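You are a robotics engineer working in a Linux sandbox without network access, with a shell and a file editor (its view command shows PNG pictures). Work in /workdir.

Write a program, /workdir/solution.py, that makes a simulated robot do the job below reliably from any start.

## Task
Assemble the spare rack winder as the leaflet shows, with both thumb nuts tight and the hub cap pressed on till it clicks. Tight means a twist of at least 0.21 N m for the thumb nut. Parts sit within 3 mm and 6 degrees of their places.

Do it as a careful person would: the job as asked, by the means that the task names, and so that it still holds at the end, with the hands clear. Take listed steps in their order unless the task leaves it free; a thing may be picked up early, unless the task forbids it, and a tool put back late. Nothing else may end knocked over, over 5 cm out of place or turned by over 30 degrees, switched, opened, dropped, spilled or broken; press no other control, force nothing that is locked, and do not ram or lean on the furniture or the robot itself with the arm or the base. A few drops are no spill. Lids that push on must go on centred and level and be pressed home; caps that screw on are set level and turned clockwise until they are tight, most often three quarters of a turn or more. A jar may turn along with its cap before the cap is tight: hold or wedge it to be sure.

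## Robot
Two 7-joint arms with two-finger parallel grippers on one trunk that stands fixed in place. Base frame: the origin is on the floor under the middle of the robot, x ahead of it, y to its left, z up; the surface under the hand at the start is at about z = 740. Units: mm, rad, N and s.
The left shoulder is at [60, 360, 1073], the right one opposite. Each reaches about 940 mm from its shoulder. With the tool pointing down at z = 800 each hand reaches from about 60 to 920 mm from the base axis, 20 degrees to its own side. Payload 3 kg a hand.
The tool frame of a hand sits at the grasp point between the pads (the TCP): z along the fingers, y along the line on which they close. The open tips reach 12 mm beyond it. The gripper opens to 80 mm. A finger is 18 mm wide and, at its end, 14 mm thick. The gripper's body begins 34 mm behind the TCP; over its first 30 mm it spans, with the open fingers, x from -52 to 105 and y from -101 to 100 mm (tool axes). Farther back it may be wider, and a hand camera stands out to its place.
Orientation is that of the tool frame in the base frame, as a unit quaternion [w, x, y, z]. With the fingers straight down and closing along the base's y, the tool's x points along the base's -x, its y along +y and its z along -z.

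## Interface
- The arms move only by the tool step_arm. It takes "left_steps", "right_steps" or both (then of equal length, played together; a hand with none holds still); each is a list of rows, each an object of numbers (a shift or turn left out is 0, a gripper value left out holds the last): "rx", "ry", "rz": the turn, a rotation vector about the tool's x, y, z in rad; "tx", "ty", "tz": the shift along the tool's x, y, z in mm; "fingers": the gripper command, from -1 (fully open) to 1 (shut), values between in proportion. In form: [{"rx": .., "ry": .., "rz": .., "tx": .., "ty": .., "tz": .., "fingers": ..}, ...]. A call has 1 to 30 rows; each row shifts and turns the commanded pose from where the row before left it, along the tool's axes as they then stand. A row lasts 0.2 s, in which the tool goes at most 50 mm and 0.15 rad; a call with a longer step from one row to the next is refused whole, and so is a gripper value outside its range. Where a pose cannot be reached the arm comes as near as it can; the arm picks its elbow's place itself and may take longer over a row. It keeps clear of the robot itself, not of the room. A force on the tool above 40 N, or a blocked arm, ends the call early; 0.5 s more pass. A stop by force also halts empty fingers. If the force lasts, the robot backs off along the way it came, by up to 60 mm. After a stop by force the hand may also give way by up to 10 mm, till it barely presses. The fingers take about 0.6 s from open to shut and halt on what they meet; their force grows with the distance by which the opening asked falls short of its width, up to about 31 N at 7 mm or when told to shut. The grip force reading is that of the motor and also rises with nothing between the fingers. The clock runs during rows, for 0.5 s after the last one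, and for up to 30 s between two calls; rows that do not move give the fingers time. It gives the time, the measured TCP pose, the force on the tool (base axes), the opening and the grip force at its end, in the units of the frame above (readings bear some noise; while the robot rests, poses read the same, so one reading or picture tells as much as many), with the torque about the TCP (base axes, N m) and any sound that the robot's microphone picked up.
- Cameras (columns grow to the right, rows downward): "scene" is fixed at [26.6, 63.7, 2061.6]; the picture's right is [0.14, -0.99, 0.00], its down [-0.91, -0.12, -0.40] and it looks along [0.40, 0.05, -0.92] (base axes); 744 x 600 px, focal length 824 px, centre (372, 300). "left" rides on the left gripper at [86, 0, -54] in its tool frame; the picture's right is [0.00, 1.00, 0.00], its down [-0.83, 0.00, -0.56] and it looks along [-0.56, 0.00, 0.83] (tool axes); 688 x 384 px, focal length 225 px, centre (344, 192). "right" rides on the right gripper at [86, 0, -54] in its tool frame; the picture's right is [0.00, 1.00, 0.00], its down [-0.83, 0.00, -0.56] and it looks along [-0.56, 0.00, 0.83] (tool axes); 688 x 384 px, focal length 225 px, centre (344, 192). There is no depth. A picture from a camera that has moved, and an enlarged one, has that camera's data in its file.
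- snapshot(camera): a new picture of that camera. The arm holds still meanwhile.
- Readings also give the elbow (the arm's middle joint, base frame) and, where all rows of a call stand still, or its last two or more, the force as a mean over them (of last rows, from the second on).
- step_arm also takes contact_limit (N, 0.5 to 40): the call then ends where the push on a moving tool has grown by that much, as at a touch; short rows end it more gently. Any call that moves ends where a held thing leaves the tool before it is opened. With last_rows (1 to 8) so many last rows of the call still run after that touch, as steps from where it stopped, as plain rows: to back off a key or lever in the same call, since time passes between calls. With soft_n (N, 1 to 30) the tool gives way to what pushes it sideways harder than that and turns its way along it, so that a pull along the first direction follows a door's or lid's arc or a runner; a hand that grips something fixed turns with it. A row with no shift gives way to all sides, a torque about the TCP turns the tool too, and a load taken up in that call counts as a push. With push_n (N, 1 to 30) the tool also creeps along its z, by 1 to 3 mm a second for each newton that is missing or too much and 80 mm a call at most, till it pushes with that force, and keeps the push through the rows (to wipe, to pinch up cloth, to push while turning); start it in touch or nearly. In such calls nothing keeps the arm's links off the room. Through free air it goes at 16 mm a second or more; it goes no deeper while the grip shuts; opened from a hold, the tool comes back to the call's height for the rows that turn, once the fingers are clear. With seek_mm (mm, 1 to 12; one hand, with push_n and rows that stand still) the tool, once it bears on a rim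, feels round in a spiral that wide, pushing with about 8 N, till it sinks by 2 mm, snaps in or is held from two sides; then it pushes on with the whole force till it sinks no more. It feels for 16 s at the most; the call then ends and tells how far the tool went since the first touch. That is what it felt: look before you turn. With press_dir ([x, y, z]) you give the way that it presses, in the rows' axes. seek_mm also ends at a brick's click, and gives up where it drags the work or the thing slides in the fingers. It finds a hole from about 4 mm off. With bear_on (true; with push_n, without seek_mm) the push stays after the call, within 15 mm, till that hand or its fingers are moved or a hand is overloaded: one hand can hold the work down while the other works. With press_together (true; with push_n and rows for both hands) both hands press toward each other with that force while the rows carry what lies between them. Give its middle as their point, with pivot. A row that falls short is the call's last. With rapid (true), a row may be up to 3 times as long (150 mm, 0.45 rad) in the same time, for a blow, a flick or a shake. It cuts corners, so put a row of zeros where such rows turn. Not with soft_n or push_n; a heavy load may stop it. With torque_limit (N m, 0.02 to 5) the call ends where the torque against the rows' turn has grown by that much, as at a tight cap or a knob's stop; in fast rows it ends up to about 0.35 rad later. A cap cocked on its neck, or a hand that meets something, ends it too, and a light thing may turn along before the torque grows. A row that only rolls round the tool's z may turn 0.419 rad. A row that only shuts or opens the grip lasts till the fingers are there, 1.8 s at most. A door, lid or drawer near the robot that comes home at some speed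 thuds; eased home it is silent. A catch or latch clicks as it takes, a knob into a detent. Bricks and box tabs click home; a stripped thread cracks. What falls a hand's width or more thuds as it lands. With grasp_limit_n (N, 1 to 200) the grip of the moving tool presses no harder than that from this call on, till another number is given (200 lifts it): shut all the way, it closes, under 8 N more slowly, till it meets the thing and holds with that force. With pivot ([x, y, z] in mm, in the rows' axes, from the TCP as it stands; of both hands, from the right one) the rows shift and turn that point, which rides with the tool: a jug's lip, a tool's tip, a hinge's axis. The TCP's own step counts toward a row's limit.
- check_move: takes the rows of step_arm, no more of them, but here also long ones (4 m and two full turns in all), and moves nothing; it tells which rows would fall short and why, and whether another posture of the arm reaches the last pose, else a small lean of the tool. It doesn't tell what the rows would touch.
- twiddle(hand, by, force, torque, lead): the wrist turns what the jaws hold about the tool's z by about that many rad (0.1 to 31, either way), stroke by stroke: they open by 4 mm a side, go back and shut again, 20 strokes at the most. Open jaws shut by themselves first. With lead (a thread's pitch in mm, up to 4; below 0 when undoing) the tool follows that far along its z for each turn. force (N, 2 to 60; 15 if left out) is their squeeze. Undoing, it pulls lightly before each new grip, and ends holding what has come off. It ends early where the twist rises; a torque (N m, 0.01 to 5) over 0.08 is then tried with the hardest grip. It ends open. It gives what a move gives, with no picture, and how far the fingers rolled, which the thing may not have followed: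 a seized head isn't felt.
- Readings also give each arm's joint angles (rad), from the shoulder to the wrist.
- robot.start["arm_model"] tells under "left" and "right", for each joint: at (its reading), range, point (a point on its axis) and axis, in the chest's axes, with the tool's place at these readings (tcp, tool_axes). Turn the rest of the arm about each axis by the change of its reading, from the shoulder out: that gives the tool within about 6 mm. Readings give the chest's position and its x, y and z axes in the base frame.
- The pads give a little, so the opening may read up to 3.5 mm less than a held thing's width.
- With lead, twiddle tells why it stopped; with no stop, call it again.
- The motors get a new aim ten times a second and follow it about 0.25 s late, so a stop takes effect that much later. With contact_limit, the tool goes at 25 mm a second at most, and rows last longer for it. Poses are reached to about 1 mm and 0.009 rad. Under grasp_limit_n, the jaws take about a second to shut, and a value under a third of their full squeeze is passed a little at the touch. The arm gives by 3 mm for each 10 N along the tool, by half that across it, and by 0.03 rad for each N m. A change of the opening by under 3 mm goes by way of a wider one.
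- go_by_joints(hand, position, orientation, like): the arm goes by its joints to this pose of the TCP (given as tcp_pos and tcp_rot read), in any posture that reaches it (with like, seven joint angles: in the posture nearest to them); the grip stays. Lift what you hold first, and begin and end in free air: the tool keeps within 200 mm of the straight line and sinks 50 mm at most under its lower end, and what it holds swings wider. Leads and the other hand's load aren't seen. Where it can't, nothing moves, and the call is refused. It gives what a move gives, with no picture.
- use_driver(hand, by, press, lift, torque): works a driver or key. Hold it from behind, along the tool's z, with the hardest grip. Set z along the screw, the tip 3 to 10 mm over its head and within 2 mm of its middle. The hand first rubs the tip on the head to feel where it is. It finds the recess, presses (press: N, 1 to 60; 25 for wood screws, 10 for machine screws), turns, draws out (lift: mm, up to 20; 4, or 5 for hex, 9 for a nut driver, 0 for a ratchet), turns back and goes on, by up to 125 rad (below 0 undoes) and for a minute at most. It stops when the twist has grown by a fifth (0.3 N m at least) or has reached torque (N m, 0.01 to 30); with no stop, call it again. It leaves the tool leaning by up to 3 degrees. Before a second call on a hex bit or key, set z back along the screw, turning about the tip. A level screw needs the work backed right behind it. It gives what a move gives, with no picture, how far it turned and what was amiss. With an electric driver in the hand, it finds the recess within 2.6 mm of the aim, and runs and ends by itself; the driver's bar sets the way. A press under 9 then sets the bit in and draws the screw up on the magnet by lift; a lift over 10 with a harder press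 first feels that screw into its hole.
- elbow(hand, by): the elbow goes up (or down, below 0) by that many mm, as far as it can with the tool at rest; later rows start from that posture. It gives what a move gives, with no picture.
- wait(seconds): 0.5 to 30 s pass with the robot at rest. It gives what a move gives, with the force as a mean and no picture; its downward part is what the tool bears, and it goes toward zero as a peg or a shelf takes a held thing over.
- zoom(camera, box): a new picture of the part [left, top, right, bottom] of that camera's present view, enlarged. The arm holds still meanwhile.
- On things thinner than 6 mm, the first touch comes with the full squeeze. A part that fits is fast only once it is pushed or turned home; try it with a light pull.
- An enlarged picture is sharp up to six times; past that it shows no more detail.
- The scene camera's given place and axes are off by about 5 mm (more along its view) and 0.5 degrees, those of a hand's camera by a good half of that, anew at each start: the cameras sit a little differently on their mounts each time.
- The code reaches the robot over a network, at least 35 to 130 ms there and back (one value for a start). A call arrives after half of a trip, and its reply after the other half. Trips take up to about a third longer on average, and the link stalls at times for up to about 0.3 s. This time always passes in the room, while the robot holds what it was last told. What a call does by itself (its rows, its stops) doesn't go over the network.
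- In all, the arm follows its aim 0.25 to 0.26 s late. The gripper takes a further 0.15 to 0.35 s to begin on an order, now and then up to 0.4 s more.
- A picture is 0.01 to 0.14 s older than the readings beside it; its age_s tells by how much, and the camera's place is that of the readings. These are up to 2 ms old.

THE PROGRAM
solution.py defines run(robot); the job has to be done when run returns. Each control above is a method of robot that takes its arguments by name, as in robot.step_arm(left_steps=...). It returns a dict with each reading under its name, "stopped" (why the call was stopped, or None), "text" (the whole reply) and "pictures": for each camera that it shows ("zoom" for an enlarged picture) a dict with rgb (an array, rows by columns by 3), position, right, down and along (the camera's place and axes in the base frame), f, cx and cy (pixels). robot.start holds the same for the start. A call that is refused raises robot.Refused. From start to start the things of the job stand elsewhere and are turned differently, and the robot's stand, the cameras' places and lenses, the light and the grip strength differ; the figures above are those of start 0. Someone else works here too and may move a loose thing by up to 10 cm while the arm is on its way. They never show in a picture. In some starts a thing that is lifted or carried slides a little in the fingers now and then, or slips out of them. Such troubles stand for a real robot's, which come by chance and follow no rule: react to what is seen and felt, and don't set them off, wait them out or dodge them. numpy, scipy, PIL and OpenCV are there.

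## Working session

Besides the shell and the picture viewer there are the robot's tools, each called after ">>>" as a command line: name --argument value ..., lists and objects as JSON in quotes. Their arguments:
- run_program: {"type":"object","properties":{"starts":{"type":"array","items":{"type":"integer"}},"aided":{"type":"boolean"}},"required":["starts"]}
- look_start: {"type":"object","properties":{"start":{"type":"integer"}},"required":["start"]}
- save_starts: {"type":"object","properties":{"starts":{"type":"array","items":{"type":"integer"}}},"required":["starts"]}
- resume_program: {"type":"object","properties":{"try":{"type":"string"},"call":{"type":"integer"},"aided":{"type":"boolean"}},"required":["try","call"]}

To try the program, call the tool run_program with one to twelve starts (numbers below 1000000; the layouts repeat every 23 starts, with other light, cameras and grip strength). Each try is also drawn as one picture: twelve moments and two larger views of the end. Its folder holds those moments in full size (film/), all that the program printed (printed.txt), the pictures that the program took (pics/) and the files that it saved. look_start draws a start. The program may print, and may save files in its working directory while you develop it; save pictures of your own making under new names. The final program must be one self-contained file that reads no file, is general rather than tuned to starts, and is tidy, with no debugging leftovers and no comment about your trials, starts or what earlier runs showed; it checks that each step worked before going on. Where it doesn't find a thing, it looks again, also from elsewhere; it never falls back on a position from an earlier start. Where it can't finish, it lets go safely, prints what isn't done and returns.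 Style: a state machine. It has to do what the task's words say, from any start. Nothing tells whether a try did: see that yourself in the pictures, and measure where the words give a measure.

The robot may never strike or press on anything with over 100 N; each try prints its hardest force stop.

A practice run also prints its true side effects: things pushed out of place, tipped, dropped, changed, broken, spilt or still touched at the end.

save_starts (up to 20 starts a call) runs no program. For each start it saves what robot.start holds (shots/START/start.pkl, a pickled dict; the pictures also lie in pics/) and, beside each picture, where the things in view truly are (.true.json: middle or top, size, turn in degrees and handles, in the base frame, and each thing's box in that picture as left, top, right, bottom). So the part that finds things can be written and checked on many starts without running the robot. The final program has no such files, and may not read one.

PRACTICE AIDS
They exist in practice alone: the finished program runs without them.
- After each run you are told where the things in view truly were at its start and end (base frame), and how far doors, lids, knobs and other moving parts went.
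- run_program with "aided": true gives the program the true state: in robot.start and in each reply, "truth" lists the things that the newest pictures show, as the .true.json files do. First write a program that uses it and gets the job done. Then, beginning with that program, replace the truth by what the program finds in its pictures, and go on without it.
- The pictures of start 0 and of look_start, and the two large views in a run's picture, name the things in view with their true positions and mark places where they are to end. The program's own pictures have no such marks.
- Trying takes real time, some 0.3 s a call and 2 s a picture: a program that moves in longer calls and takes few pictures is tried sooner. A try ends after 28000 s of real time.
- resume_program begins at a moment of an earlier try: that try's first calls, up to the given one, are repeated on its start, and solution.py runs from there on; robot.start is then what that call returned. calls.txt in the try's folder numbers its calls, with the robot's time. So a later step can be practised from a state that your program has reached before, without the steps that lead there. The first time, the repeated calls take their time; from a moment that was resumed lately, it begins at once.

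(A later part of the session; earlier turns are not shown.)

```bash
cd /workdir && export OMP_NUM_THREADS=1 && for r in runs/02*_start{7,30,53,122} ; do [ -f $r/log.txt ] && echo == $r && grep -A9 "INSPECT \[large" $r/log.txt | grep -v settle | head -14 | cut -c1-160; done; sed -n '/^73 PLAN/,/^76 SURVEY/p' runs/026_start237/log.txt | cut -c1-200; sed -n 298,312p runs/026_start237/calls.txt; ls runs/026_start237 | grep "ck07"
```

```text
== runs/020_start7
== runs/021_start7
58 INSPECT [large gear on the axle] call 204 t=440 real 921
    examine p208 large gear [918.  381.6 740.4] t[ 0.2 -0. ] y-0.0 off 1.3 L0.94 4.1s
59 PLAN [large gear on the axle] call 208 t=450 real 949
60 MAKE_ROOM [large gear on the axle] call 208 t=450 real 950
  >> The large gear is pushed to where it can be gripped.
61 INSPECT [large gear on the axle] call 214 t=477 real 1008
    examine p218 large gear [889.  383.2 740.7] t[0. 0.] y10.7 off 10.2 L0.85 4.6s
62 PLAN [large gear on the axle] call 218 t=485 real 1027
63 MAKE_ROOM [large gear on the axle] call 218 t=485 real 1028
  >> The large gear is pushed to where it can be gripped.
64 INSPECT [large gear on the axle] call 226 t=517 real 1081
    examine p230 large gear [888.2 327.8 740.3] t[0.1 0.1] y15.7 off 0.9 L0.89 3.5s
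65 PLAN [large gear on the axle] call 230 t=525 real 1096
    grasp left c38 lean-18 op40 h0 [886. 329. 764.] tilt18 tw28 st691
73 PLAN [large gear on the axle] call 300 t=644 real 1260
74 MAKE_ROOM [large gear on the axle] call 300 t=644 real 1261
  >> The large gear is pushed to where it can be gripped.
    settle 0 [-0.2  0.2  0. ] 0.4
75 INSPECT [large gear on the axle] call 306 t=674 real 1296
    examine p310 large gear [897.3 334.7 743.7] t[2.5 2.1] y3.8 off 12.1 L-0.00 4.8s
  >> The large gear is not where it seemed to be.
76 SURVEY [large gear on the axle] call 310 t=681 real 1311
298 640.8 s zoom
299 644.3 s step_arm
300 644.4 s zoom
301 658.6 s check_move
302 664.4 s step_arm
303 666.6 s step_arm
304 671.4 s step_arm
305 672.3 s step_arm
306 673.5 s step_arm
307 677.5 s step_arm
308 677.5 s zoom
309 681.4 s step_arm
310 681.5 s zoom
311 689.4 s step_arm
312 689.4 s snapshot
ck071_296.bin
ck072_296.bin
ck073_300.bin
ck075_306.bin
ck076_310.bin
ck077_335.bin
ck078_335.bin
ck079_360.bin
```

```bash
cd /workdir && ls && wc -l src/* && cp -r src old/src_026 && ls runs | tail -15
```

```text
c1.py
c10.py
c7.py
c8.py
cs.py
dev.py
ds.py
e.py
e21.py
e22.py
e23.py
ed.py
h1.py
h2.py
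h3.py
h4.py
h5.py
h6.py
hk1.py
hnew.py
hook_a.py
hook_drop.py
hv.py
hv2.py
lg.sh
m1.py
mk.py
mont.py
n1.py
o1.txt
old
p1.py
p2.py
p3.py
p4.py
p5.py
p6.py
p7.py
pics
runs
s1.py
s2.py
s3.py
s4.py
s5.py
shots
solution.py
src
start0
t.py
t2.py
v
w1.py
w2.py
x1.py
x2.py
x3.py
x4.py
z_dev.py
   213 src/a_geom.py
    54 src/b_parts.py
   264 src/c_view.py
   115 src/d_find.py
   273 src/e_kinds.py
   160 src/f_chart.py
   257 src/g_arm.py
   358 src/h_plan.py
    87 src/i_pose.py
   680 src/j_job.py
  2461 total
025_start6
025_start8
025_start9
026_start232
026_start234
026_start236
026_start237
026_start238
026_start239
026_start240
026_start241
026_start242
026_start244
026_start249
026_start252
```

```bash
cd /workdir && cat src/j_job.py
```

```text
# --------------------------------------------------------------------------
# The state machine
# --------------------------------------------------------------------------

State = Enum("State", "FIND_PLATE CALIBRATE SURVEY CHOOSE INSPECT PLAN MAKE_ROOM GRASP CARRY ALIGN INSERT PRESS "
                      "RELEASE SET_DOWN CHECK SCREW TIGHTEN ADJUST RELOCATE ADVANCE RECOVER LET_GO FINISH DONE")
LOOK_ALIKES = {K_NUT: (K_NUT, K_SMALL), K_SMALL: (K_SMALL, K_NUT)}
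AIMED_TORQUE, TIGHT_TORQUE = 0.32, 0.25  # N m, with a margin over the 0.21 asked for
PRESS_FORCE = 28.0
STROKE = 124.0
PATIENCE = 150


class Job:
    """Each state is a method that does its work and returns the next state."""

    def __init__(self, robot):
        self.link = Link(robot)
        self.arms = [Arm(self.link, "left"), Arm(self.link, "right")]
        self.bench = Bench()
        self.agenda = list(AGENDA)
        self.done = set()       # steps that were seen to be right
        self.fastened = set()   # steps whose nut was felt tight, or whose cap was heard to click
        self.errands = []       # (step, kind) for each part that was moved for the sake of a step
        self.views = []         # views that are kept for the next state
        self.thing = self.grip = self.placing = self.way_out = self.trouble = None
        self.holding = self.clamped = self.relocated = self.surveyed = False
        self.begin_step()

    def begin_step(self):
        self.visits = dict.fromkeys(State, 0)
        self.shunned, self.refuted, self.pushed = [], [], []
        self.gate, self.slipped = 0, False

    @property
    def step(self):
        return self.agenda[0]

    def run(self, state=State.FIND_PLATE):
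        while state is not State.DONE:
            self.visits[state] += 1
            weary = sum(self.visits.values()) > PATIENCE or self.visits[State.SURVEY] > 10
            if weary and state not in (State.ADVANCE, State.FINISH):
                state = State.FINISH if self.visits[State.LET_GO] else State.LET_GO
                self.visits[State.LET_GO] += 1
            state = self.perform(state)
        for step in dict.fromkeys(AGENDA):
            if step not in self.done:
                print(f"Not done: {step}.")

    def perform(self, state):
        try:
            return getattr(self, state.name.lower())()
        except (Trouble, ArithmeticError, ValueError, IndexError, cv2.error) as trouble:
            print(f"{state.name.lower()}: {trouble}")
            self.trouble = trouble
            return State.DONE if state is State.FINISH else State.RECOVER

    # Helpers

    def use(self, arm):
        """Makes an arm the working one, with the other out of its way."""
        for other in self.arms:
            if other is not arm:
                self.arm = other
                other.park(self.bench.chart())
        self.arm = arm
        if arm.is_wound() and not self.holding:
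            arm.park(self.bench.chart())
            arm.unwind()
        return arm

    def arms_in_turn(self):
        for arm in sorted(self.arms, key=lambda arm: arm is not self.arm):
            yield self.use(arm)

    def handier_arm(self, point):
        return self.use(min(self.arms, key=lambda arm: max(arm.stretch(hand_down(point)), 660) - (arm is self.arm)))

    def snapshot_from(self, tool, held=()):
        """A whole picture from a pose, or from the nearest one that is safe and within reach."""
        arm, chart = self.arm, self.bench.chart()
        while arm.stretch(tool) > 690:
            tool = pose(20 * unit((arm.shoulder - tool[:3, 3]) * (1, 1, 0))) @ tool
        arm.travel(arm.above(tool, chart, FULLY_OPEN), chart, None if held else FULLY_OPEN)
        return arm.snapshot([(shape, arm.tool @ where) for shape, where in held])

    def view_of(self, body, margin, slant, earlier=(), others=(), apart=35):
        """An enlarged view of a body from a good viewpoint."""
        (shape, where), chart = body, self.bench.chart()
        point = apply(where, shape.centre)
        radius = np.linalg.norm((apply(where, shape.corners) - point)[:, :2], axis=1).max() + 4
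        self.arm.travel(self.arm.viewpoint(point, radius, chart, slant, earlier, apart), chart, FULLY_OPEN)
        return self.arm.look(shape, where, margin, others)

    def watch_plate(self, others=()):
        """Brings the wall plate's pose up to date. Tells whether it was seen, now or just before from elsewhere."""
        view = self.arm.look(PLATE, self.bench.plate, 8, self.bench.bodies()[1:] + list(others))
        where, match = follow_plate(self.bench.plate, [view])
        seen = match > 0.3 and not is_hidden(PLATE, where, view)
        if seen:
            self.bench.plate = where
        known, self.relocated = seen or self.relocated, False
        return known

    def watch_held(self):
        """Brings the held part's pose in the hand up to date."""
        arm, kind = self.arm, self.step.kind
        if abs(arm.opening - self.grip.hold.width + 1) > 5:
            raise Trouble(f"the {kind.name} is no longer in the fingers")
        view = arm.look(kind.shape, arm.tool @ self.grip.held, 25 if kind is K_CRANK else 12)
        self.thing = follow_held(kind, self.grip, view)
        self.carry_as(inverse(arm.tool) @ self.thing.where)

    def carry_as(self, held):
        self.grip = self.grip._replace(held=held)
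        self.arm.load = apply(held, self.step.kind.shape.sample)

    def come_down(self, tool, limit):
        """Comes down to a pose from straight above; tells whether it got there without a touch of so many newtons."""
        arm = self.arm
        arm.settle(raised(tool, arm.tool[2, 3] - tool[2, 3]))
        arm.lower(arm.tool[2, 3] - tool[2, 3], limit)
        return arm.tool[2, 3] <= tool[2, 3] + 3

    def close_on(self, tool, grasp):
        """Comes down on a part, or beside it and slides in, and grips it; tells whether it is held as it should be."""
        arm, opening = self.arm, self.arm.opening
        self.clamped = True
        if not self.come_down(pose(grasp.entry) @ tool, 6):
            return False
        self.way_out = arm.tool if grasp.entry.any() else None
        if grasp.entry.any() and arm.go(pose(-grasp.entry) @ arm.tool, stride=4, contact_limit=5):
            return False
        arm.grip(0)
        if -5 < arm.opening - grasp.hold.width < 3:
            return True
        arm.grip(opening)
        return False

    def slide_out(self):
        """Goes back the way that the hand slid in, if it did."""
        way_out, self.way_out = self.way_out, None
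        if way_out is not None:
            self.arm.go(raised(self.arm.tool, 1.5 * self.holding))
            self.arm.go(raised(way_out, 1.5 * self.holding), stride=4, contact_limit=10)

    def withdraw(self, opening):
        """Opens the fingers and takes the hand clear of everything: back from the part if it leans, then up."""
        arm, chart = self.arm, self.bench.chart()
        if arm.opening < opening - 2:
            arm.grip(opening)
        self.slide_out()
        if self.clamped and tilt_of(-arm.tool[:3, 2]) > 28:
            back = arm.tool @ shift(z=-22)
            arm.go(raised(back, max(chart.under_hand(arm, back, TIGHT), 0)), stride=8)
        arm.load, self.holding, self.clamped = np.zeros((0, 3)), False, False
        arm.rise(arm.above(arm.tool, chart, opening, 20)[2, 3] - arm.tool[2, 3])

    def way(self, start, tool, opening, chart):
        """The poses on the way from a start over the bench and down to a tool pose."""
        return self.arm.route(start, tool, chart, opening) + [tool]

    def run_errand(self, thing):
        """Puts the moving of a loose thing ahead of the present step."""
        print(f"The {thing.kind.name} is moved to a free spot first.")
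        self.errands.append((self.step, thing.kind))
        self.agenda.insert(0, Errand(thing))
        self.begin_step()
        return State.CHOOSE

    def movable_near(self, point):
        """The loose things near a point that may yet be moved for the sake of the present step."""
        if isinstance(self.step, Errand):
            return []
        return [thing for thing in self.bench.neighbours(point, 140)
                if thing is not self.thing and (self.step, thing.kind) not in self.errands]

    # Getting to know the bench

    def find_plate(self):
        """Looks down on the middle of the bench with both hands, from other places each time."""
        offset = 45 * turn(EZ, 140 * self.visits[State.FIND_PLATE])[:3, 0] * (self.visits[State.FIND_PLATE] > 1)
        self.bench.plate, self.views = None, []
        for arm in self.arms_in_turn():
            views = [self.snapshot_from(hand_down(offset + (560, y * arm.side, 960))) for y in (270, 90)]
            arm.camera.learn_wood(views)
            self.views += views
        scan = Scan(self.views)
        plates = [plate for plate in sightings(K_PLATE, K_PLATE.rests[0], scan, out_of_reach()) if plate.likeness > 0.5]
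        if not plates:
            return State.FIND_PLATE
        self.bench.plate = lying_flat(likeliest(plates).where)
        self.bench.adopt(scan)
        return State.CALIBRATE

    def calibrate(self):
        """Fits both cameras' mounts on the wall plate, trying it both ways round."""
        plate, cameras = self.bench.plate, [arm.camera for arm in self.arms]
        views = [view for view in self.views if view.shows(apply(plate, PLATE.sample)).mean() > 0.6]
        for _ in self.arms_in_turn():
            own = []
            for _ in range(3):
                own.append(self.view_of((PLATE, plate), 15, 38, own, apart=42))
            views += own
        given, results = [camera.mount for camera in cameras], []
        for half_turn in (0, 180):
            where = calibrate(PLATE, plate @ turn(EZ, half_turn), views, (10, 10, 8, 8, 6, 6, 4, 4, 3, 2, 1.5, 1, 1, 0.7))
            matches = [agreement(PLATE, where, [view]) for view in views]
            results.append((np.mean(matches), min(matches), where, [camera.mount for camera in cameras]))
            for camera, mount in zip(cameras, given):
                camera.mount = mount
        mean, worst, self.bench.plate, mounts = max(results, key=by_cost)
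        self.views = []
        if mean < 0.45 or worst < 0.25:
            return State.FIND_PLATE
        for camera, mount in zip(cameras, mounts):
            camera.mount, camera.calibrated = mount, True
        return State.SURVEY

    def survey(self):
        """Sweeps the bench with both cameras and recognises the parts that are still needed."""
        bench, again = self.bench, self.visits[State.SURVEY] - 1
        x, y = bench.plate[:2, 3] + (15, 50) * turn(EZ, 140 * again)[:2, 0] * (again > 0)
        near = [hand_down((min(x - 110, 520), y, 945), pitch=25)] * 3
        far = [hand_down((x + 50, y, 935))] * 3
        views = []
        for arm in self.arms_in_turn():
            own = [self.snapshot_from(shift(y=arm.side * out) @ tool)
                   for tool, out in zip(far + near, (110, 340, 560, 560, 340, 110))]
            arm.camera.learn_wood(own)
            views += own
        for view in views:
            view.blockers += bench.winder()[1:]
        scan, wanted = Scan(views), [step.kind for step in set(AGENDA) - set(bench.mounted)]
        taken = scan.furniture & ~footprint(PLATE, bench.plate, 30) | out_of_reach()
        for shape, where in bench.winder()[1:] * (again % 2 == 0) + [thing.body for thing in self.refuted]:
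            taken |= footprint(shape, where)
        self.refuted = self.refuted[-2:] * (again % 3 != 2)
        bench.loose = recognise(wanted, scan, taken, bench.loose)
        bench.adopt(scan)
        self.surveyed = len(bench.loose) == len(wanted) or again > 0
        return State.CHOOSE

    def relocate(self):
        """Looks for the wall plate from higher up and from both sides, since it does not show where it was."""
        bench, arm, views = self.bench, self.arm, []
        arm.rise(TABLE + 200 - arm.tool[2, 3])
        middle = arm.tool if self.holding else hand_down(bench.plate[:3, 3] + (-90, 0, 220))
        for sideways in (-70, 70):
            tool = pose(sideways * unit(middle[:3, 1] * (1, 1, 0))) @ middle
            held = [(self.step.kind.plain, self.grip.held)] if self.holding else []
            views.append(self.snapshot_from(tool, held))
        where, _ = follow_plate(bench.plate, views, span=120)
        for view in views:
            view.blockers += [(step.kind.plain, where @ place) for step, place in bench.mounted.items()]
        where, match = follow_plate(where, views)
        if match < 0.3 and self.visits[State.RELOCATE] % 3:
            return State.RELOCATE
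        if match < 0.3:
            raise Trouble("the wall plate does not show")
        bench.plate, self.relocated = where, True
        bench.clear(PLATE, where, 10)
        return State.CARRY if self.holding else State.CHOOSE

    # Fetching a part

    def choose(self):
        """Picks the part for the step, after moving away any other that it would put out of reach."""
        bench, step = self.bench, self.step
        if step in bench.mounted:
            return State.CHECK
        things = [thing for thing in bench.loose if thing.kind is step.kind]
        things = things or [thing for thing in bench.loose
                            if thing.kind in LOOK_ALIKES.get(step.kind, ()) and not thing.examined]
        if not (things and self.surveyed):
            return State.SURVEY
        self.thing = max(things, key=lambda thing: step.preference(bench.plate, thing))
        for body in step.bodies(bench.plate):
            for thing in self.movable_near(apply(body[1], body[0].centre)):
                level = straightened(thing, 15)
                later = hardship(self.arms, level, bench, [thing, self.thing], [body])
                harder = later > 100 and hardship(self.arms, level, bench, [thing]) < min(later - 40, 200)
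                if harder or is_under(thing, [body]):
                    return self.run_errand(thing)
        return State.INSPECT

    def inspect(self):
        """Looks closely at the chosen thing from two sides, or from three when in doubt."""
        bench, thing, guess, views = self.bench, self.thing, self.thing, []
        margin = 30 if thing.kind.long else 16
        self.handier_arm(thing.centre)
        for slant in (20, 45, 35):
            views.append(self.view_of(guess.body, margin, slant, views, bench.screens(thing)))
            if len(views) > 1:
                seen = likeliest(examine(kind, guess, bench.floor[cells(guess.centre)], views)
                                 for kind in LOOK_ALIKES.get(thing.kind, [thing.kind]))
                framed = np.linalg.norm(seen.centre - guess.centre) < margin
                if seen.likeness < 0.35 or seen.likeness > 0.7 and framed:
                    break
                guess = seen if seen.likeness > 0.45 else thing
        bench.loose.remove(thing)
< truncated lines 304-378 >
....name} does not show under the hand.")
            return State.INSPECT
        where = seen.where if seen.likeness >= 0.5 else thing.where
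        tool = pose((where @ inverse(grip.held))[:3, 3], grip.tool[:3, :3])
        if not self.close_on(tool, grip):
            print(f"The fingers did not close on the {thing.kind.name}.")
            self.shunned.append(grip)
            self.withdraw(0)
            return State.INSPECT
        bench.loose.remove(thing)
        held = inverse(arm.tool) @ where
        self.carry_as(shift(y=-apply(held, grip.hold.point)[1]) @ held)
        self.holding, self.clamped = True, False
        self.slide_out()
        arm.rise(arm.above(arm.tool, bench.chart(), arm.opening, 40)[2, 3] - arm.tool[2, 3])
        return State.CARRY

    def carry(self):
        """Sees how the part lies in the fingers and takes it over its post, or else over a free spot."""
        bench, arm, step = self.bench, self.arm, self.step
        self.watch_held()
        chart, grip = bench.chart(), self.grip._replace(tool=arm.tool)
        for find in (lambda: mountings(grip, step, bench.plate, chart) * (self.gate >= 0),
                     lambda: set_downs(grip, step.kind, bench.free_spots(self.arms, chart), chart)):
            for self.placing in sorted(find(), key=by_cost)[:8]:
                if arm.can_follow(self.way(arm.tool, self.placing.tool, arm.opening, chart)):
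                    arm.travel(arm.above(self.placing.tool, chart, arm.opening, 20), chart)
                    self.gate = 0
                    return State.ALIGN if self.placing.step else State.SET_DOWN
        raise Stuck(f"there is nowhere to put the {step.kind.name}")

    def set_down(self):
        """Lowers the held part onto the bench, to be taken again in a better way."""
        arm = self.arm
        self.watch_held()
        arm.lower(arm.tool[2, 3] - self.placing.tool[2, 3] + 1, 4)
        self.thing = Thing(self.step.kind, arm.tool @ self.grip.held)
        self.bench.loose.append(self.thing)
        self.clamped = True
        self.withdraw(release_opening(self.grip.hold) + 6)
        self.thing.where = at_rest(self.thing.kind, self.thing.where)
        self.shunned = []
        return State.ADVANCE if isinstance(self.step, Errand) else State.INSPECT

    # Putting it on

    def align(self):
        """Brings the part's bore just over the next tip, by sight of the part and of the wall plate."""
        bench, arm, step = self.bench, self.arm, self.step
        self.watch_held()
        if not self.watch_plate([self.thing.body]) and self.gate == 0:
            return State.RELOCATE
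        part = self.thing.where
        goal = raised(bench.plate @ step.place @ turn(EZ, self.placing.spin), step.gates[self.gate] + 3 - step.seat)
        correction = swing(part[:3, 2], EZ)
        spin = 0 if step.kind.round else wrap(heading(goal[:3, 0]) - heading((correction @ part)[:3, 0]))
        tilt = angle_between(part[:3, 2], EZ)
        if tilt > 8 or abs(spin) > 10 or np.linalg.norm((goal - part)[:2, 3]) > 15:
            return State.CARRY
        if tilt < (1 if step.kind is K_COVER else 2):
            correction = np.eye(4)
        tool = pose(goal[:3, 3]) @ turn(EZ, spin) @ correction @ pose(-part[:3, 3]) @ arm.tool
        height = arm.tool[2, 3] - tool[2, 3]
        if height > 12:
            arm.go(raised(tool, height))
            if arm.lower(height, 6):
                raise Trouble("the hand met something on its way down")
        arm.settle(tool)
        return State.INSERT

    def insert(self):
        """Lowers the part over the tip. If it lands on the tip, the hand looks, feels round and looks again."""
        arm, step, tip = self.arm, self.step, TABLE + self.step.gates[self.gate]

        def bottom():
            return (arm.tool @ self.grip.held)[2, 3]

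        def centred(slack):
            self.watch_held()
            self.watch_plate([self.thing.body])
            return step.offset(self.bench.plate, self.thing.where) < slack

        last = self.gate == len(step.gates) - 1
        aim = (self.placing.tool @ self.grip.held)[2, 3] if last else TABLE + step.gates[self.gate + 1] + 4
        aim += 2.7 * (step is CAP_STEP)
        engaged, on = max(tip - 8, aim + 2.5), True
        if arm.lower(bottom() - aim, 10):
            on = centred(3)
            if on and bottom() > engaged:
                arm.seek()
                arm.rise(aim - bottom() if step.kind is not K_NUT else 0)
                on = centred(5)
            on = on and bottom() < engaged
        if arm.opening < self.grip.hold.width - 6:
            raise Trouble(f"the {step.kind.name} is no longer in the fingers")
        if not on:
            print(f"The {step.kind.name} did not go on.")
            arm.rise(tip + 10 - bottom())
            self.gate = -1 if self.visits[State.INSERT] % 5 == 0 else self.gate
            return State.CARRY if self.gate < 0 else State.ALIGN
        if not last:
            self.gate += 1
            return State.ALIGN
        self.bench.mounted[step] = inverse(self.bench.plate) @ arm.tool @ self.grip.held
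        arm.load, self.holding, self.clamped = np.zeros((0, 3)), False, True
        return State.PRESS if step is CAP_STEP else State.RELEASE

    def press(self):
        """Presses the gripped cap down, a millimetre at a time, until it is heard to click."""
        arm, rest = self.arm, self.arm.read("force")[2]
        for _ in range(20):
            arm.go(raised(arm.tool, -1))
            if re.search(r"heard:.*(snap|click)", self.link.now["text"]):
                self.fastened.add(self.step)
                break
            if arm.read("force")[2] > PRESS_FORCE + min(rest, 0) + 3 * (self.visits[State.PRESS] - 1):
                break
        return State.RELEASE

    def release(self):
        self.withdraw(release_opening(self.grip.hold))
        return State.CHECK

    def check(self):
        """Measures by sight where the step's part sits, and decides what it still needs."""
        bench, step, views = self.bench, self.step, []
        low = bench.plate @ step.place @ turn(EZ, heading(bench.mounted[step][:3, 0]) - (step.spin or 0))
        self.handier_arm(low[:3, 3])
        for slant in (40, 30, 50):
            views.append(self.view_of((step.kind.plain, low), 22, slant, views, bench.winder(without=[step])))
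            if len(views) == 1 and not self.watch_plate():
                return State.RELOCATE
            seen = follow_mounted(step, bench.plate, views)
            place = inverse(bench.plate) @ seen.where
            high = place[2, 3] - step.seat
            askew = 0 if step.spin is None else wrap(heading(place[:3, 0]) - step.spin)
            expected = step.kind is K_NUT and step not in self.fastened or high < 1.8
            if seen.likeness > 0.4 and (expected or len(views) > 1):
                break
        if seen.likeness < (0.33 if self.slipped else 0.22):
            print(f"The {step} does not show.")
            if step in self.done:
                return State.ADVANCE
            del bench.mounted[step]
            return State.SURVEY
        bench.mounted[step] = place
        self.done.discard(step)
        if step.kind is K_NUT:
            return State.ADVANCE if step in self.fastened and high < 1.8 else State.SCREW
        if high > 1.8 or abs(askew) > 3 or step is CAP_STEP and step not in self.fastened:
            return State.ADJUST
        return State.ADVANCE

    def adjust(self):
        """Grips the part on its post, turns it toward its place (a round one just a little), and pushes it down."""
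        bench, step = self.bench, self.step
        place = bench.mounted[step]
        thing = Thing(step.kind, bench.plate @ place)
        angle = 13.0 if step.spin is None else np.clip(wrap(step.spin - heading(place[:3, 0])), -95, 95)
        sweep = np.array([about(thing.where[:3, 3], turn(EZ, a)) for a in np.linspace(0, angle, int(abs(angle) / 5) + 2)])
        chart, around, options = bench.chart(), bench.chart(without=[step]), []
        capped = step is CRANK_STEP and CAP_STEP in bench.mounted
        candidates = grasps(self.arms, thing, chart, around, self.shunned)
        for grasp in distinct([grasp for grasp in candidates if grasp.hold.point[0] > 60 or not capped], 15)[:400]:
            arm, tools = grasp.arm, sweep @ grasp.tool
            lift = around.lift(arm, tools, finger_points(grasp.opening), TIGHT)
            if lift.max() < 0.5 and np.ptp(arm.twist(tools)) < 180:
                options.append((grasp.cost + arm.strain(tools).max() + 5 * (arm is not self.arm), grasp, -lift[-1]))
        for cost, grasp, room in sorted(options, key=by_cost)[:8]:
            arm = self.use(grasp.arm)
            way = self.way(arm.tool, grasp.tool, grasp.opening, chart) + list(sweep @ grasp.tool)
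            if cost < np.inf and arm.can_follow(way):
                break
        else:
            raise Stuck(f"there is no way to take hold of the {step}")
        self.grip = grasp
        arm.travel(arm.above(grasp.tool, chart, grasp.opening, 25), chart, grasp.opening)
        if not self.close_on(grasp.tool, grasp):
            self.shunned.append(grasp)
            self.withdraw(0)
            return State.CHECK
        if step is CAP_STEP:
            return State.PRESS
        arm.play(rows_through(sweep @ arm.tool, 10, 0.1) + [PAUSE], contact_limit=8)
        if place[2, 3] > step.seat + 1.8:
            arm.lower(min(place[2, 3] - step.seat + 1, room), 10)
        bench.mounted[step] = place @ turn(EZ, angle)
        return State.RELEASE

    # The thumb nuts

    def over_nut(self, yaw):
        nut = self.bench.plate @ self.bench.mounted[self.step]
        hold = HOLDS[K_NUT][0]
        return hand_down(nut[:3, 3] + (hold.at + hold.depth) * EZ, heading(self.bench.plate[:3, 0]) + yaw)

    def screw(self):
        """Runs the nut down its stud, stroke by stroke, till it resists. The fingers stay clear of the shaft."""
        bench, step, hold = self.bench, self.step, HOLDS[K_NUT][0]
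        self.fastened.discard(step)
        strokes = [(arm.strain(np.array([self.over_nut(middle + a) for a in (STROKE / 2, 0, -STROKE / 2)])).sum()
                    + 5 * (arm is not self.arm), arm, middle) for arm in self.arms for middle in (0, 180)]
        cost, arm, middle = min(strokes, key=by_cost)
        if cost == np.inf:
            raise Stuck(f"the {step} is out of reach")
        self.use(arm)
        first, opening, chart = middle + STROKE / 2, hold.width + 13, bench.chart()
        self.grip = Grasp(0, arm, self.over_nut(first), opening, hold, 0, None)
        arm.travel(arm.above(self.over_nut(first), chart, opening, 25), chart, opening)
        if not self.watch_plate():
            return State.RELOCATE
        if not self.close_on(self.over_nut(first), self.grip):
            return State.RELEASE
        for stroke in range(36):
            height = bench.mounted[step][2, 3]
            count = 6 if height > step.seat + 1.3 else 12
            rows = [{"rz": float(np.radians(STROKE) / count), "tz": 0.43 / count}] * count
            push = [{"tz": 1.0}] * int(height > THREAD_START - 1)
            resisted = arm.play([fingers_row(0)] + push + rows, torque_limit=0.12)
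            back = np.radians(arm.twist(arm.tool) - arm.twist(self.over_nut(first)))
            count = int(abs(back) / 0.37) + 1
            arm.play([fingers_row(opening)] + [{"rz": float(back / count)}] * count + [{"tz": -1.0}] * len(push) + [PAUSE])
            bench.mounted[step] = raised(bench.mounted[step], -0.43)
            if resisted or stroke % 2 == 0:
                self.watch_nut()
                arm.settle(self.over_nut(first))
            if resisted:
                return State.TIGHTEN
        raise Trouble(f"the {step} does not run down")

    def watch_nut(self):
        bench, step = self.bench, self.step
        if not self.watch_plate():
            raise Trouble("the wall plate is not where it was")
        view = self.arm.look(NUT, bench.plate @ bench.mounted[step], 8)
        height = (inverse(bench.plate) @ follow_mounted(step, bench.plate, [view]).where)[2, 3]
        expected = bench.mounted[step][2, 3]
        bench.mounted[step] = raised(step.place, np.clip(height, expected - 1, expected + 1.5) - step.seat)

    def tighten(self):
        """Turns on in small steps, reading the twist at the wrist. The pads slip over the nut's lobes at last."""
        arm, torques, peak = self.arm, [], 0.0
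        arm.grip(0)
        while peak < AIMED_TORQUE and len(torques) < 45:
            arm.play([{"rz": 0.04}])
            torques.append(arm.read("wrist_torque")[2])
            peak = max(peak, sum(torques[-3:]) / 3)
        if peak > TIGHT_TORQUE:
            self.fastened.add(self.step)
        return State.RELEASE

    # Going on, and what to do about trouble

    def advance(self):
        step = self.agenda.pop(0)
        if step in AGENDA and step not in self.done:
            print(f"In place: {step}.")
            self.done.add(step)
        self.begin_step()
        return State.CHOOSE if self.agenda else State.FINISH

    def recover(self):
        """Gets the hand clear, and works out from the fingers whether a part is still held."""
        bench, arm, step = self.bench, self.arm, self.step
        self.link.call("wait", seconds=1)
        if self.holding and arm.opening < self.grip.hold.width - 6:
            print(f"The {step.kind.name} has slipped out of the fingers.")
            self.holding, self.slipped, self.surveyed = False, True, False
            if step.offset(bench.plate, arm.tool @ self.grip.held) < 15:
                bench.mounted[step] = step.place
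        if self.holding:
            arm.rise(arm.above(arm.tool, bench.chart(), arm.opening, 25)[2, 3] - arm.tool[2, 3])
        else:
            self.withdraw(release_opening(self.grip.hold) if self.clamped else 0)
        if isinstance(self.trouble, Stuck):
            self.trouble = None
            arm.unwind()
        if self.holding:
            return State.CARRY
        if isinstance(step, Errand) and self.visits[State.RECOVER] > 1:
            return State.ADVANCE
        return State.CHOOSE if arm.camera.calibrated else State.FIND_PLATE

    def let_go(self):
        """Gives up: a held part is put on the bench, and the hand is taken clear."""
        if self.holding:
            self.gate = -1
            if self.carry() is State.SET_DOWN:
                self.set_down()
        else:
            self.withdraw(release_opening(self.grip.hold) if self.clamped else 0)
        return State.ADVANCE if isinstance(self.step, Errand) and not self.holding else State.FINISH

    def finish(self):
        if self.holding:
            self.arm.lower(self.arm.tool[2, 3] - TABLE, 4)
            self.withdraw(release_opening(self.grip.hold))
        self.use(self.arm).park(self.bench.chart())
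        return State.DONE


def run(robot):
    Job(robot).run()
```

```bash
cd /workdir && sed -n 300,382p src/j_job.py
```

```text
                if seen.likeness < 0.35 or seen.likeness > 0.7 and framed:
                    break
                guess = seen if seen.likeness > 0.45 else thing
        bench.loose.remove(thing)
        if seen.likeness < 0.5:
            print(f"The {thing.kind.name} is not where it seemed to be.")
            self.refuted.append(thing)
            return State.SURVEY
        self.thing = straightened(seen, 6)
        if seen.kind is self.step.kind and self.step.offset(bench.plate, self.thing.where) < 3:
            bench.mounted[self.step] = inverse(bench.plate) @ self.thing.where
            return State.CHECK
        bench.loose.append(self.thing)
        bench.clear(*self.thing.body, 10)
        return State.PLAN if seen.kind is self.step.kind else State.CHOOSE

    def plan(self):
        """Finds the cheapest grasp and placing that the robot says it can reach."""
        bench, thing, options, failed = self.bench, self.thing, [], []
        if len(self.shunned) >= 3:
            return State.MAKE_ROOM
        chart = bench.chart()
        if not is_under(thing, bench.winder()[1:]):
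            options = grasps(self.arms, thing, chart, bench.chart(without=[thing]), self.shunned)
        options = sorted((grasp._replace(cost=grasp.cost + 5 * (grasp.arm is not self.arm))
                          for grasp in options or sliding_grasps(self.arms, thing, bench, self.shunned)), key=by_cost)
        for _, grasp, placing in plans(self.arms, thing, options, self.step, bench) if options else ():
            if len(failed) > 15:
                break
            if any(arm is grasp.arm and max(turn_between(a, grasp.tool), turn_between(b, placing.tool)) < 25
                   for arm, a, b in failed):
                continue
            arm = self.use(grasp.arm)
            if arm.can_follow(self.way(arm.tool, grasp.tool, grasp.opening, chart)
                              + self.way(grasp.tool, placing.tool, grasp.opening, chart)):
                self.grip, thing.where = grasp, grasp.tool @ grasp.held
                return State.GRASP
            failed.append((arm, grasp.tool, placing.tool))
        return State.MAKE_ROOM

    def make_room(self):
        """For a part that can't be gripped: moves a loose neighbour away, or else pushes it with the shut fingers."""
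        bench, thing, chart = self.bench, self.thing, self.bench.chart()
        self.shunned = []
        now = min(hardship(self.arms, thing, bench, [thing]), 200)
        for other in self.movable_near(thing.centre):
            if (hardship(self.arms, thing, bench, [thing, other]) < now - 40
                    and hardship(self.arms, straightened(other, 15), bench, [other]) < 150):
                return self.run_errand(other)
        for nudge in nudges(self.arms, thing, bench, self.pushed)[:8]:
            arm = self.use(nudge.arm)
            if arm.can_follow(self.way(arm.tool, nudge.tool, 0, chart) + [pose(nudge.way) @ nudge.tool]):
                break
        else:
            bench.clear(*thing.body, 25)
            raise Stuck(f"there is no way to take the {thing.kind.name}")
        print(f"The {thing.kind.name} is pushed to where it can be gripped.")
        direction = unit(nudge.way)
        self.pushed.append(direction)
        arm.travel(arm.above(nudge.tool, chart, 0, 25), chart, 0)
        if self.come_down(nudge.tool, 4):
            if nudge.gap:
                arm.go(pose(nudge.way) @ arm.tool, stride=5, contact_limit=6)
            else:
                arm.drag(nudge.way)
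            gone = (arm.tool - nudge.tool)[:3, 3] @ direction
            thing.where = pose(max(gone - nudge.gap, 0) * direction) @ thing.where
            arm.go(pose(-min(gone, nudge.gap) * direction) @ arm.tool)
        self.withdraw(0)
        return State.INSPECT

    def grasp(self):
        """Checks from above that the part is still there, then grips and lifts it."""
        bench, arm, grip, thing = self.bench, self.arm, self.grip, self.thing
        chart = bench.chart()
        arm.travel(arm.above(pose(grip.entry) @ grip.tool, chart, grip.opening, 25), chart, grip.opening)
        seen = follow_loose(thing, arm.look(*thing.body, 10, bench.screens(thing)))
        if seen.likeness < 0.5 and self.visits[State.GRASP] % 3:
            print(f"The {thing.kind.name} does not show under the hand.")
            return State.INSPECT
        where = seen.where if seen.likeness >= 0.5 else thing.where
        tool = pose((where @ inverse(grip.held))[:3, 3], grip.tool[:3, :3])
        if not self.close_on(tool, grip):
```

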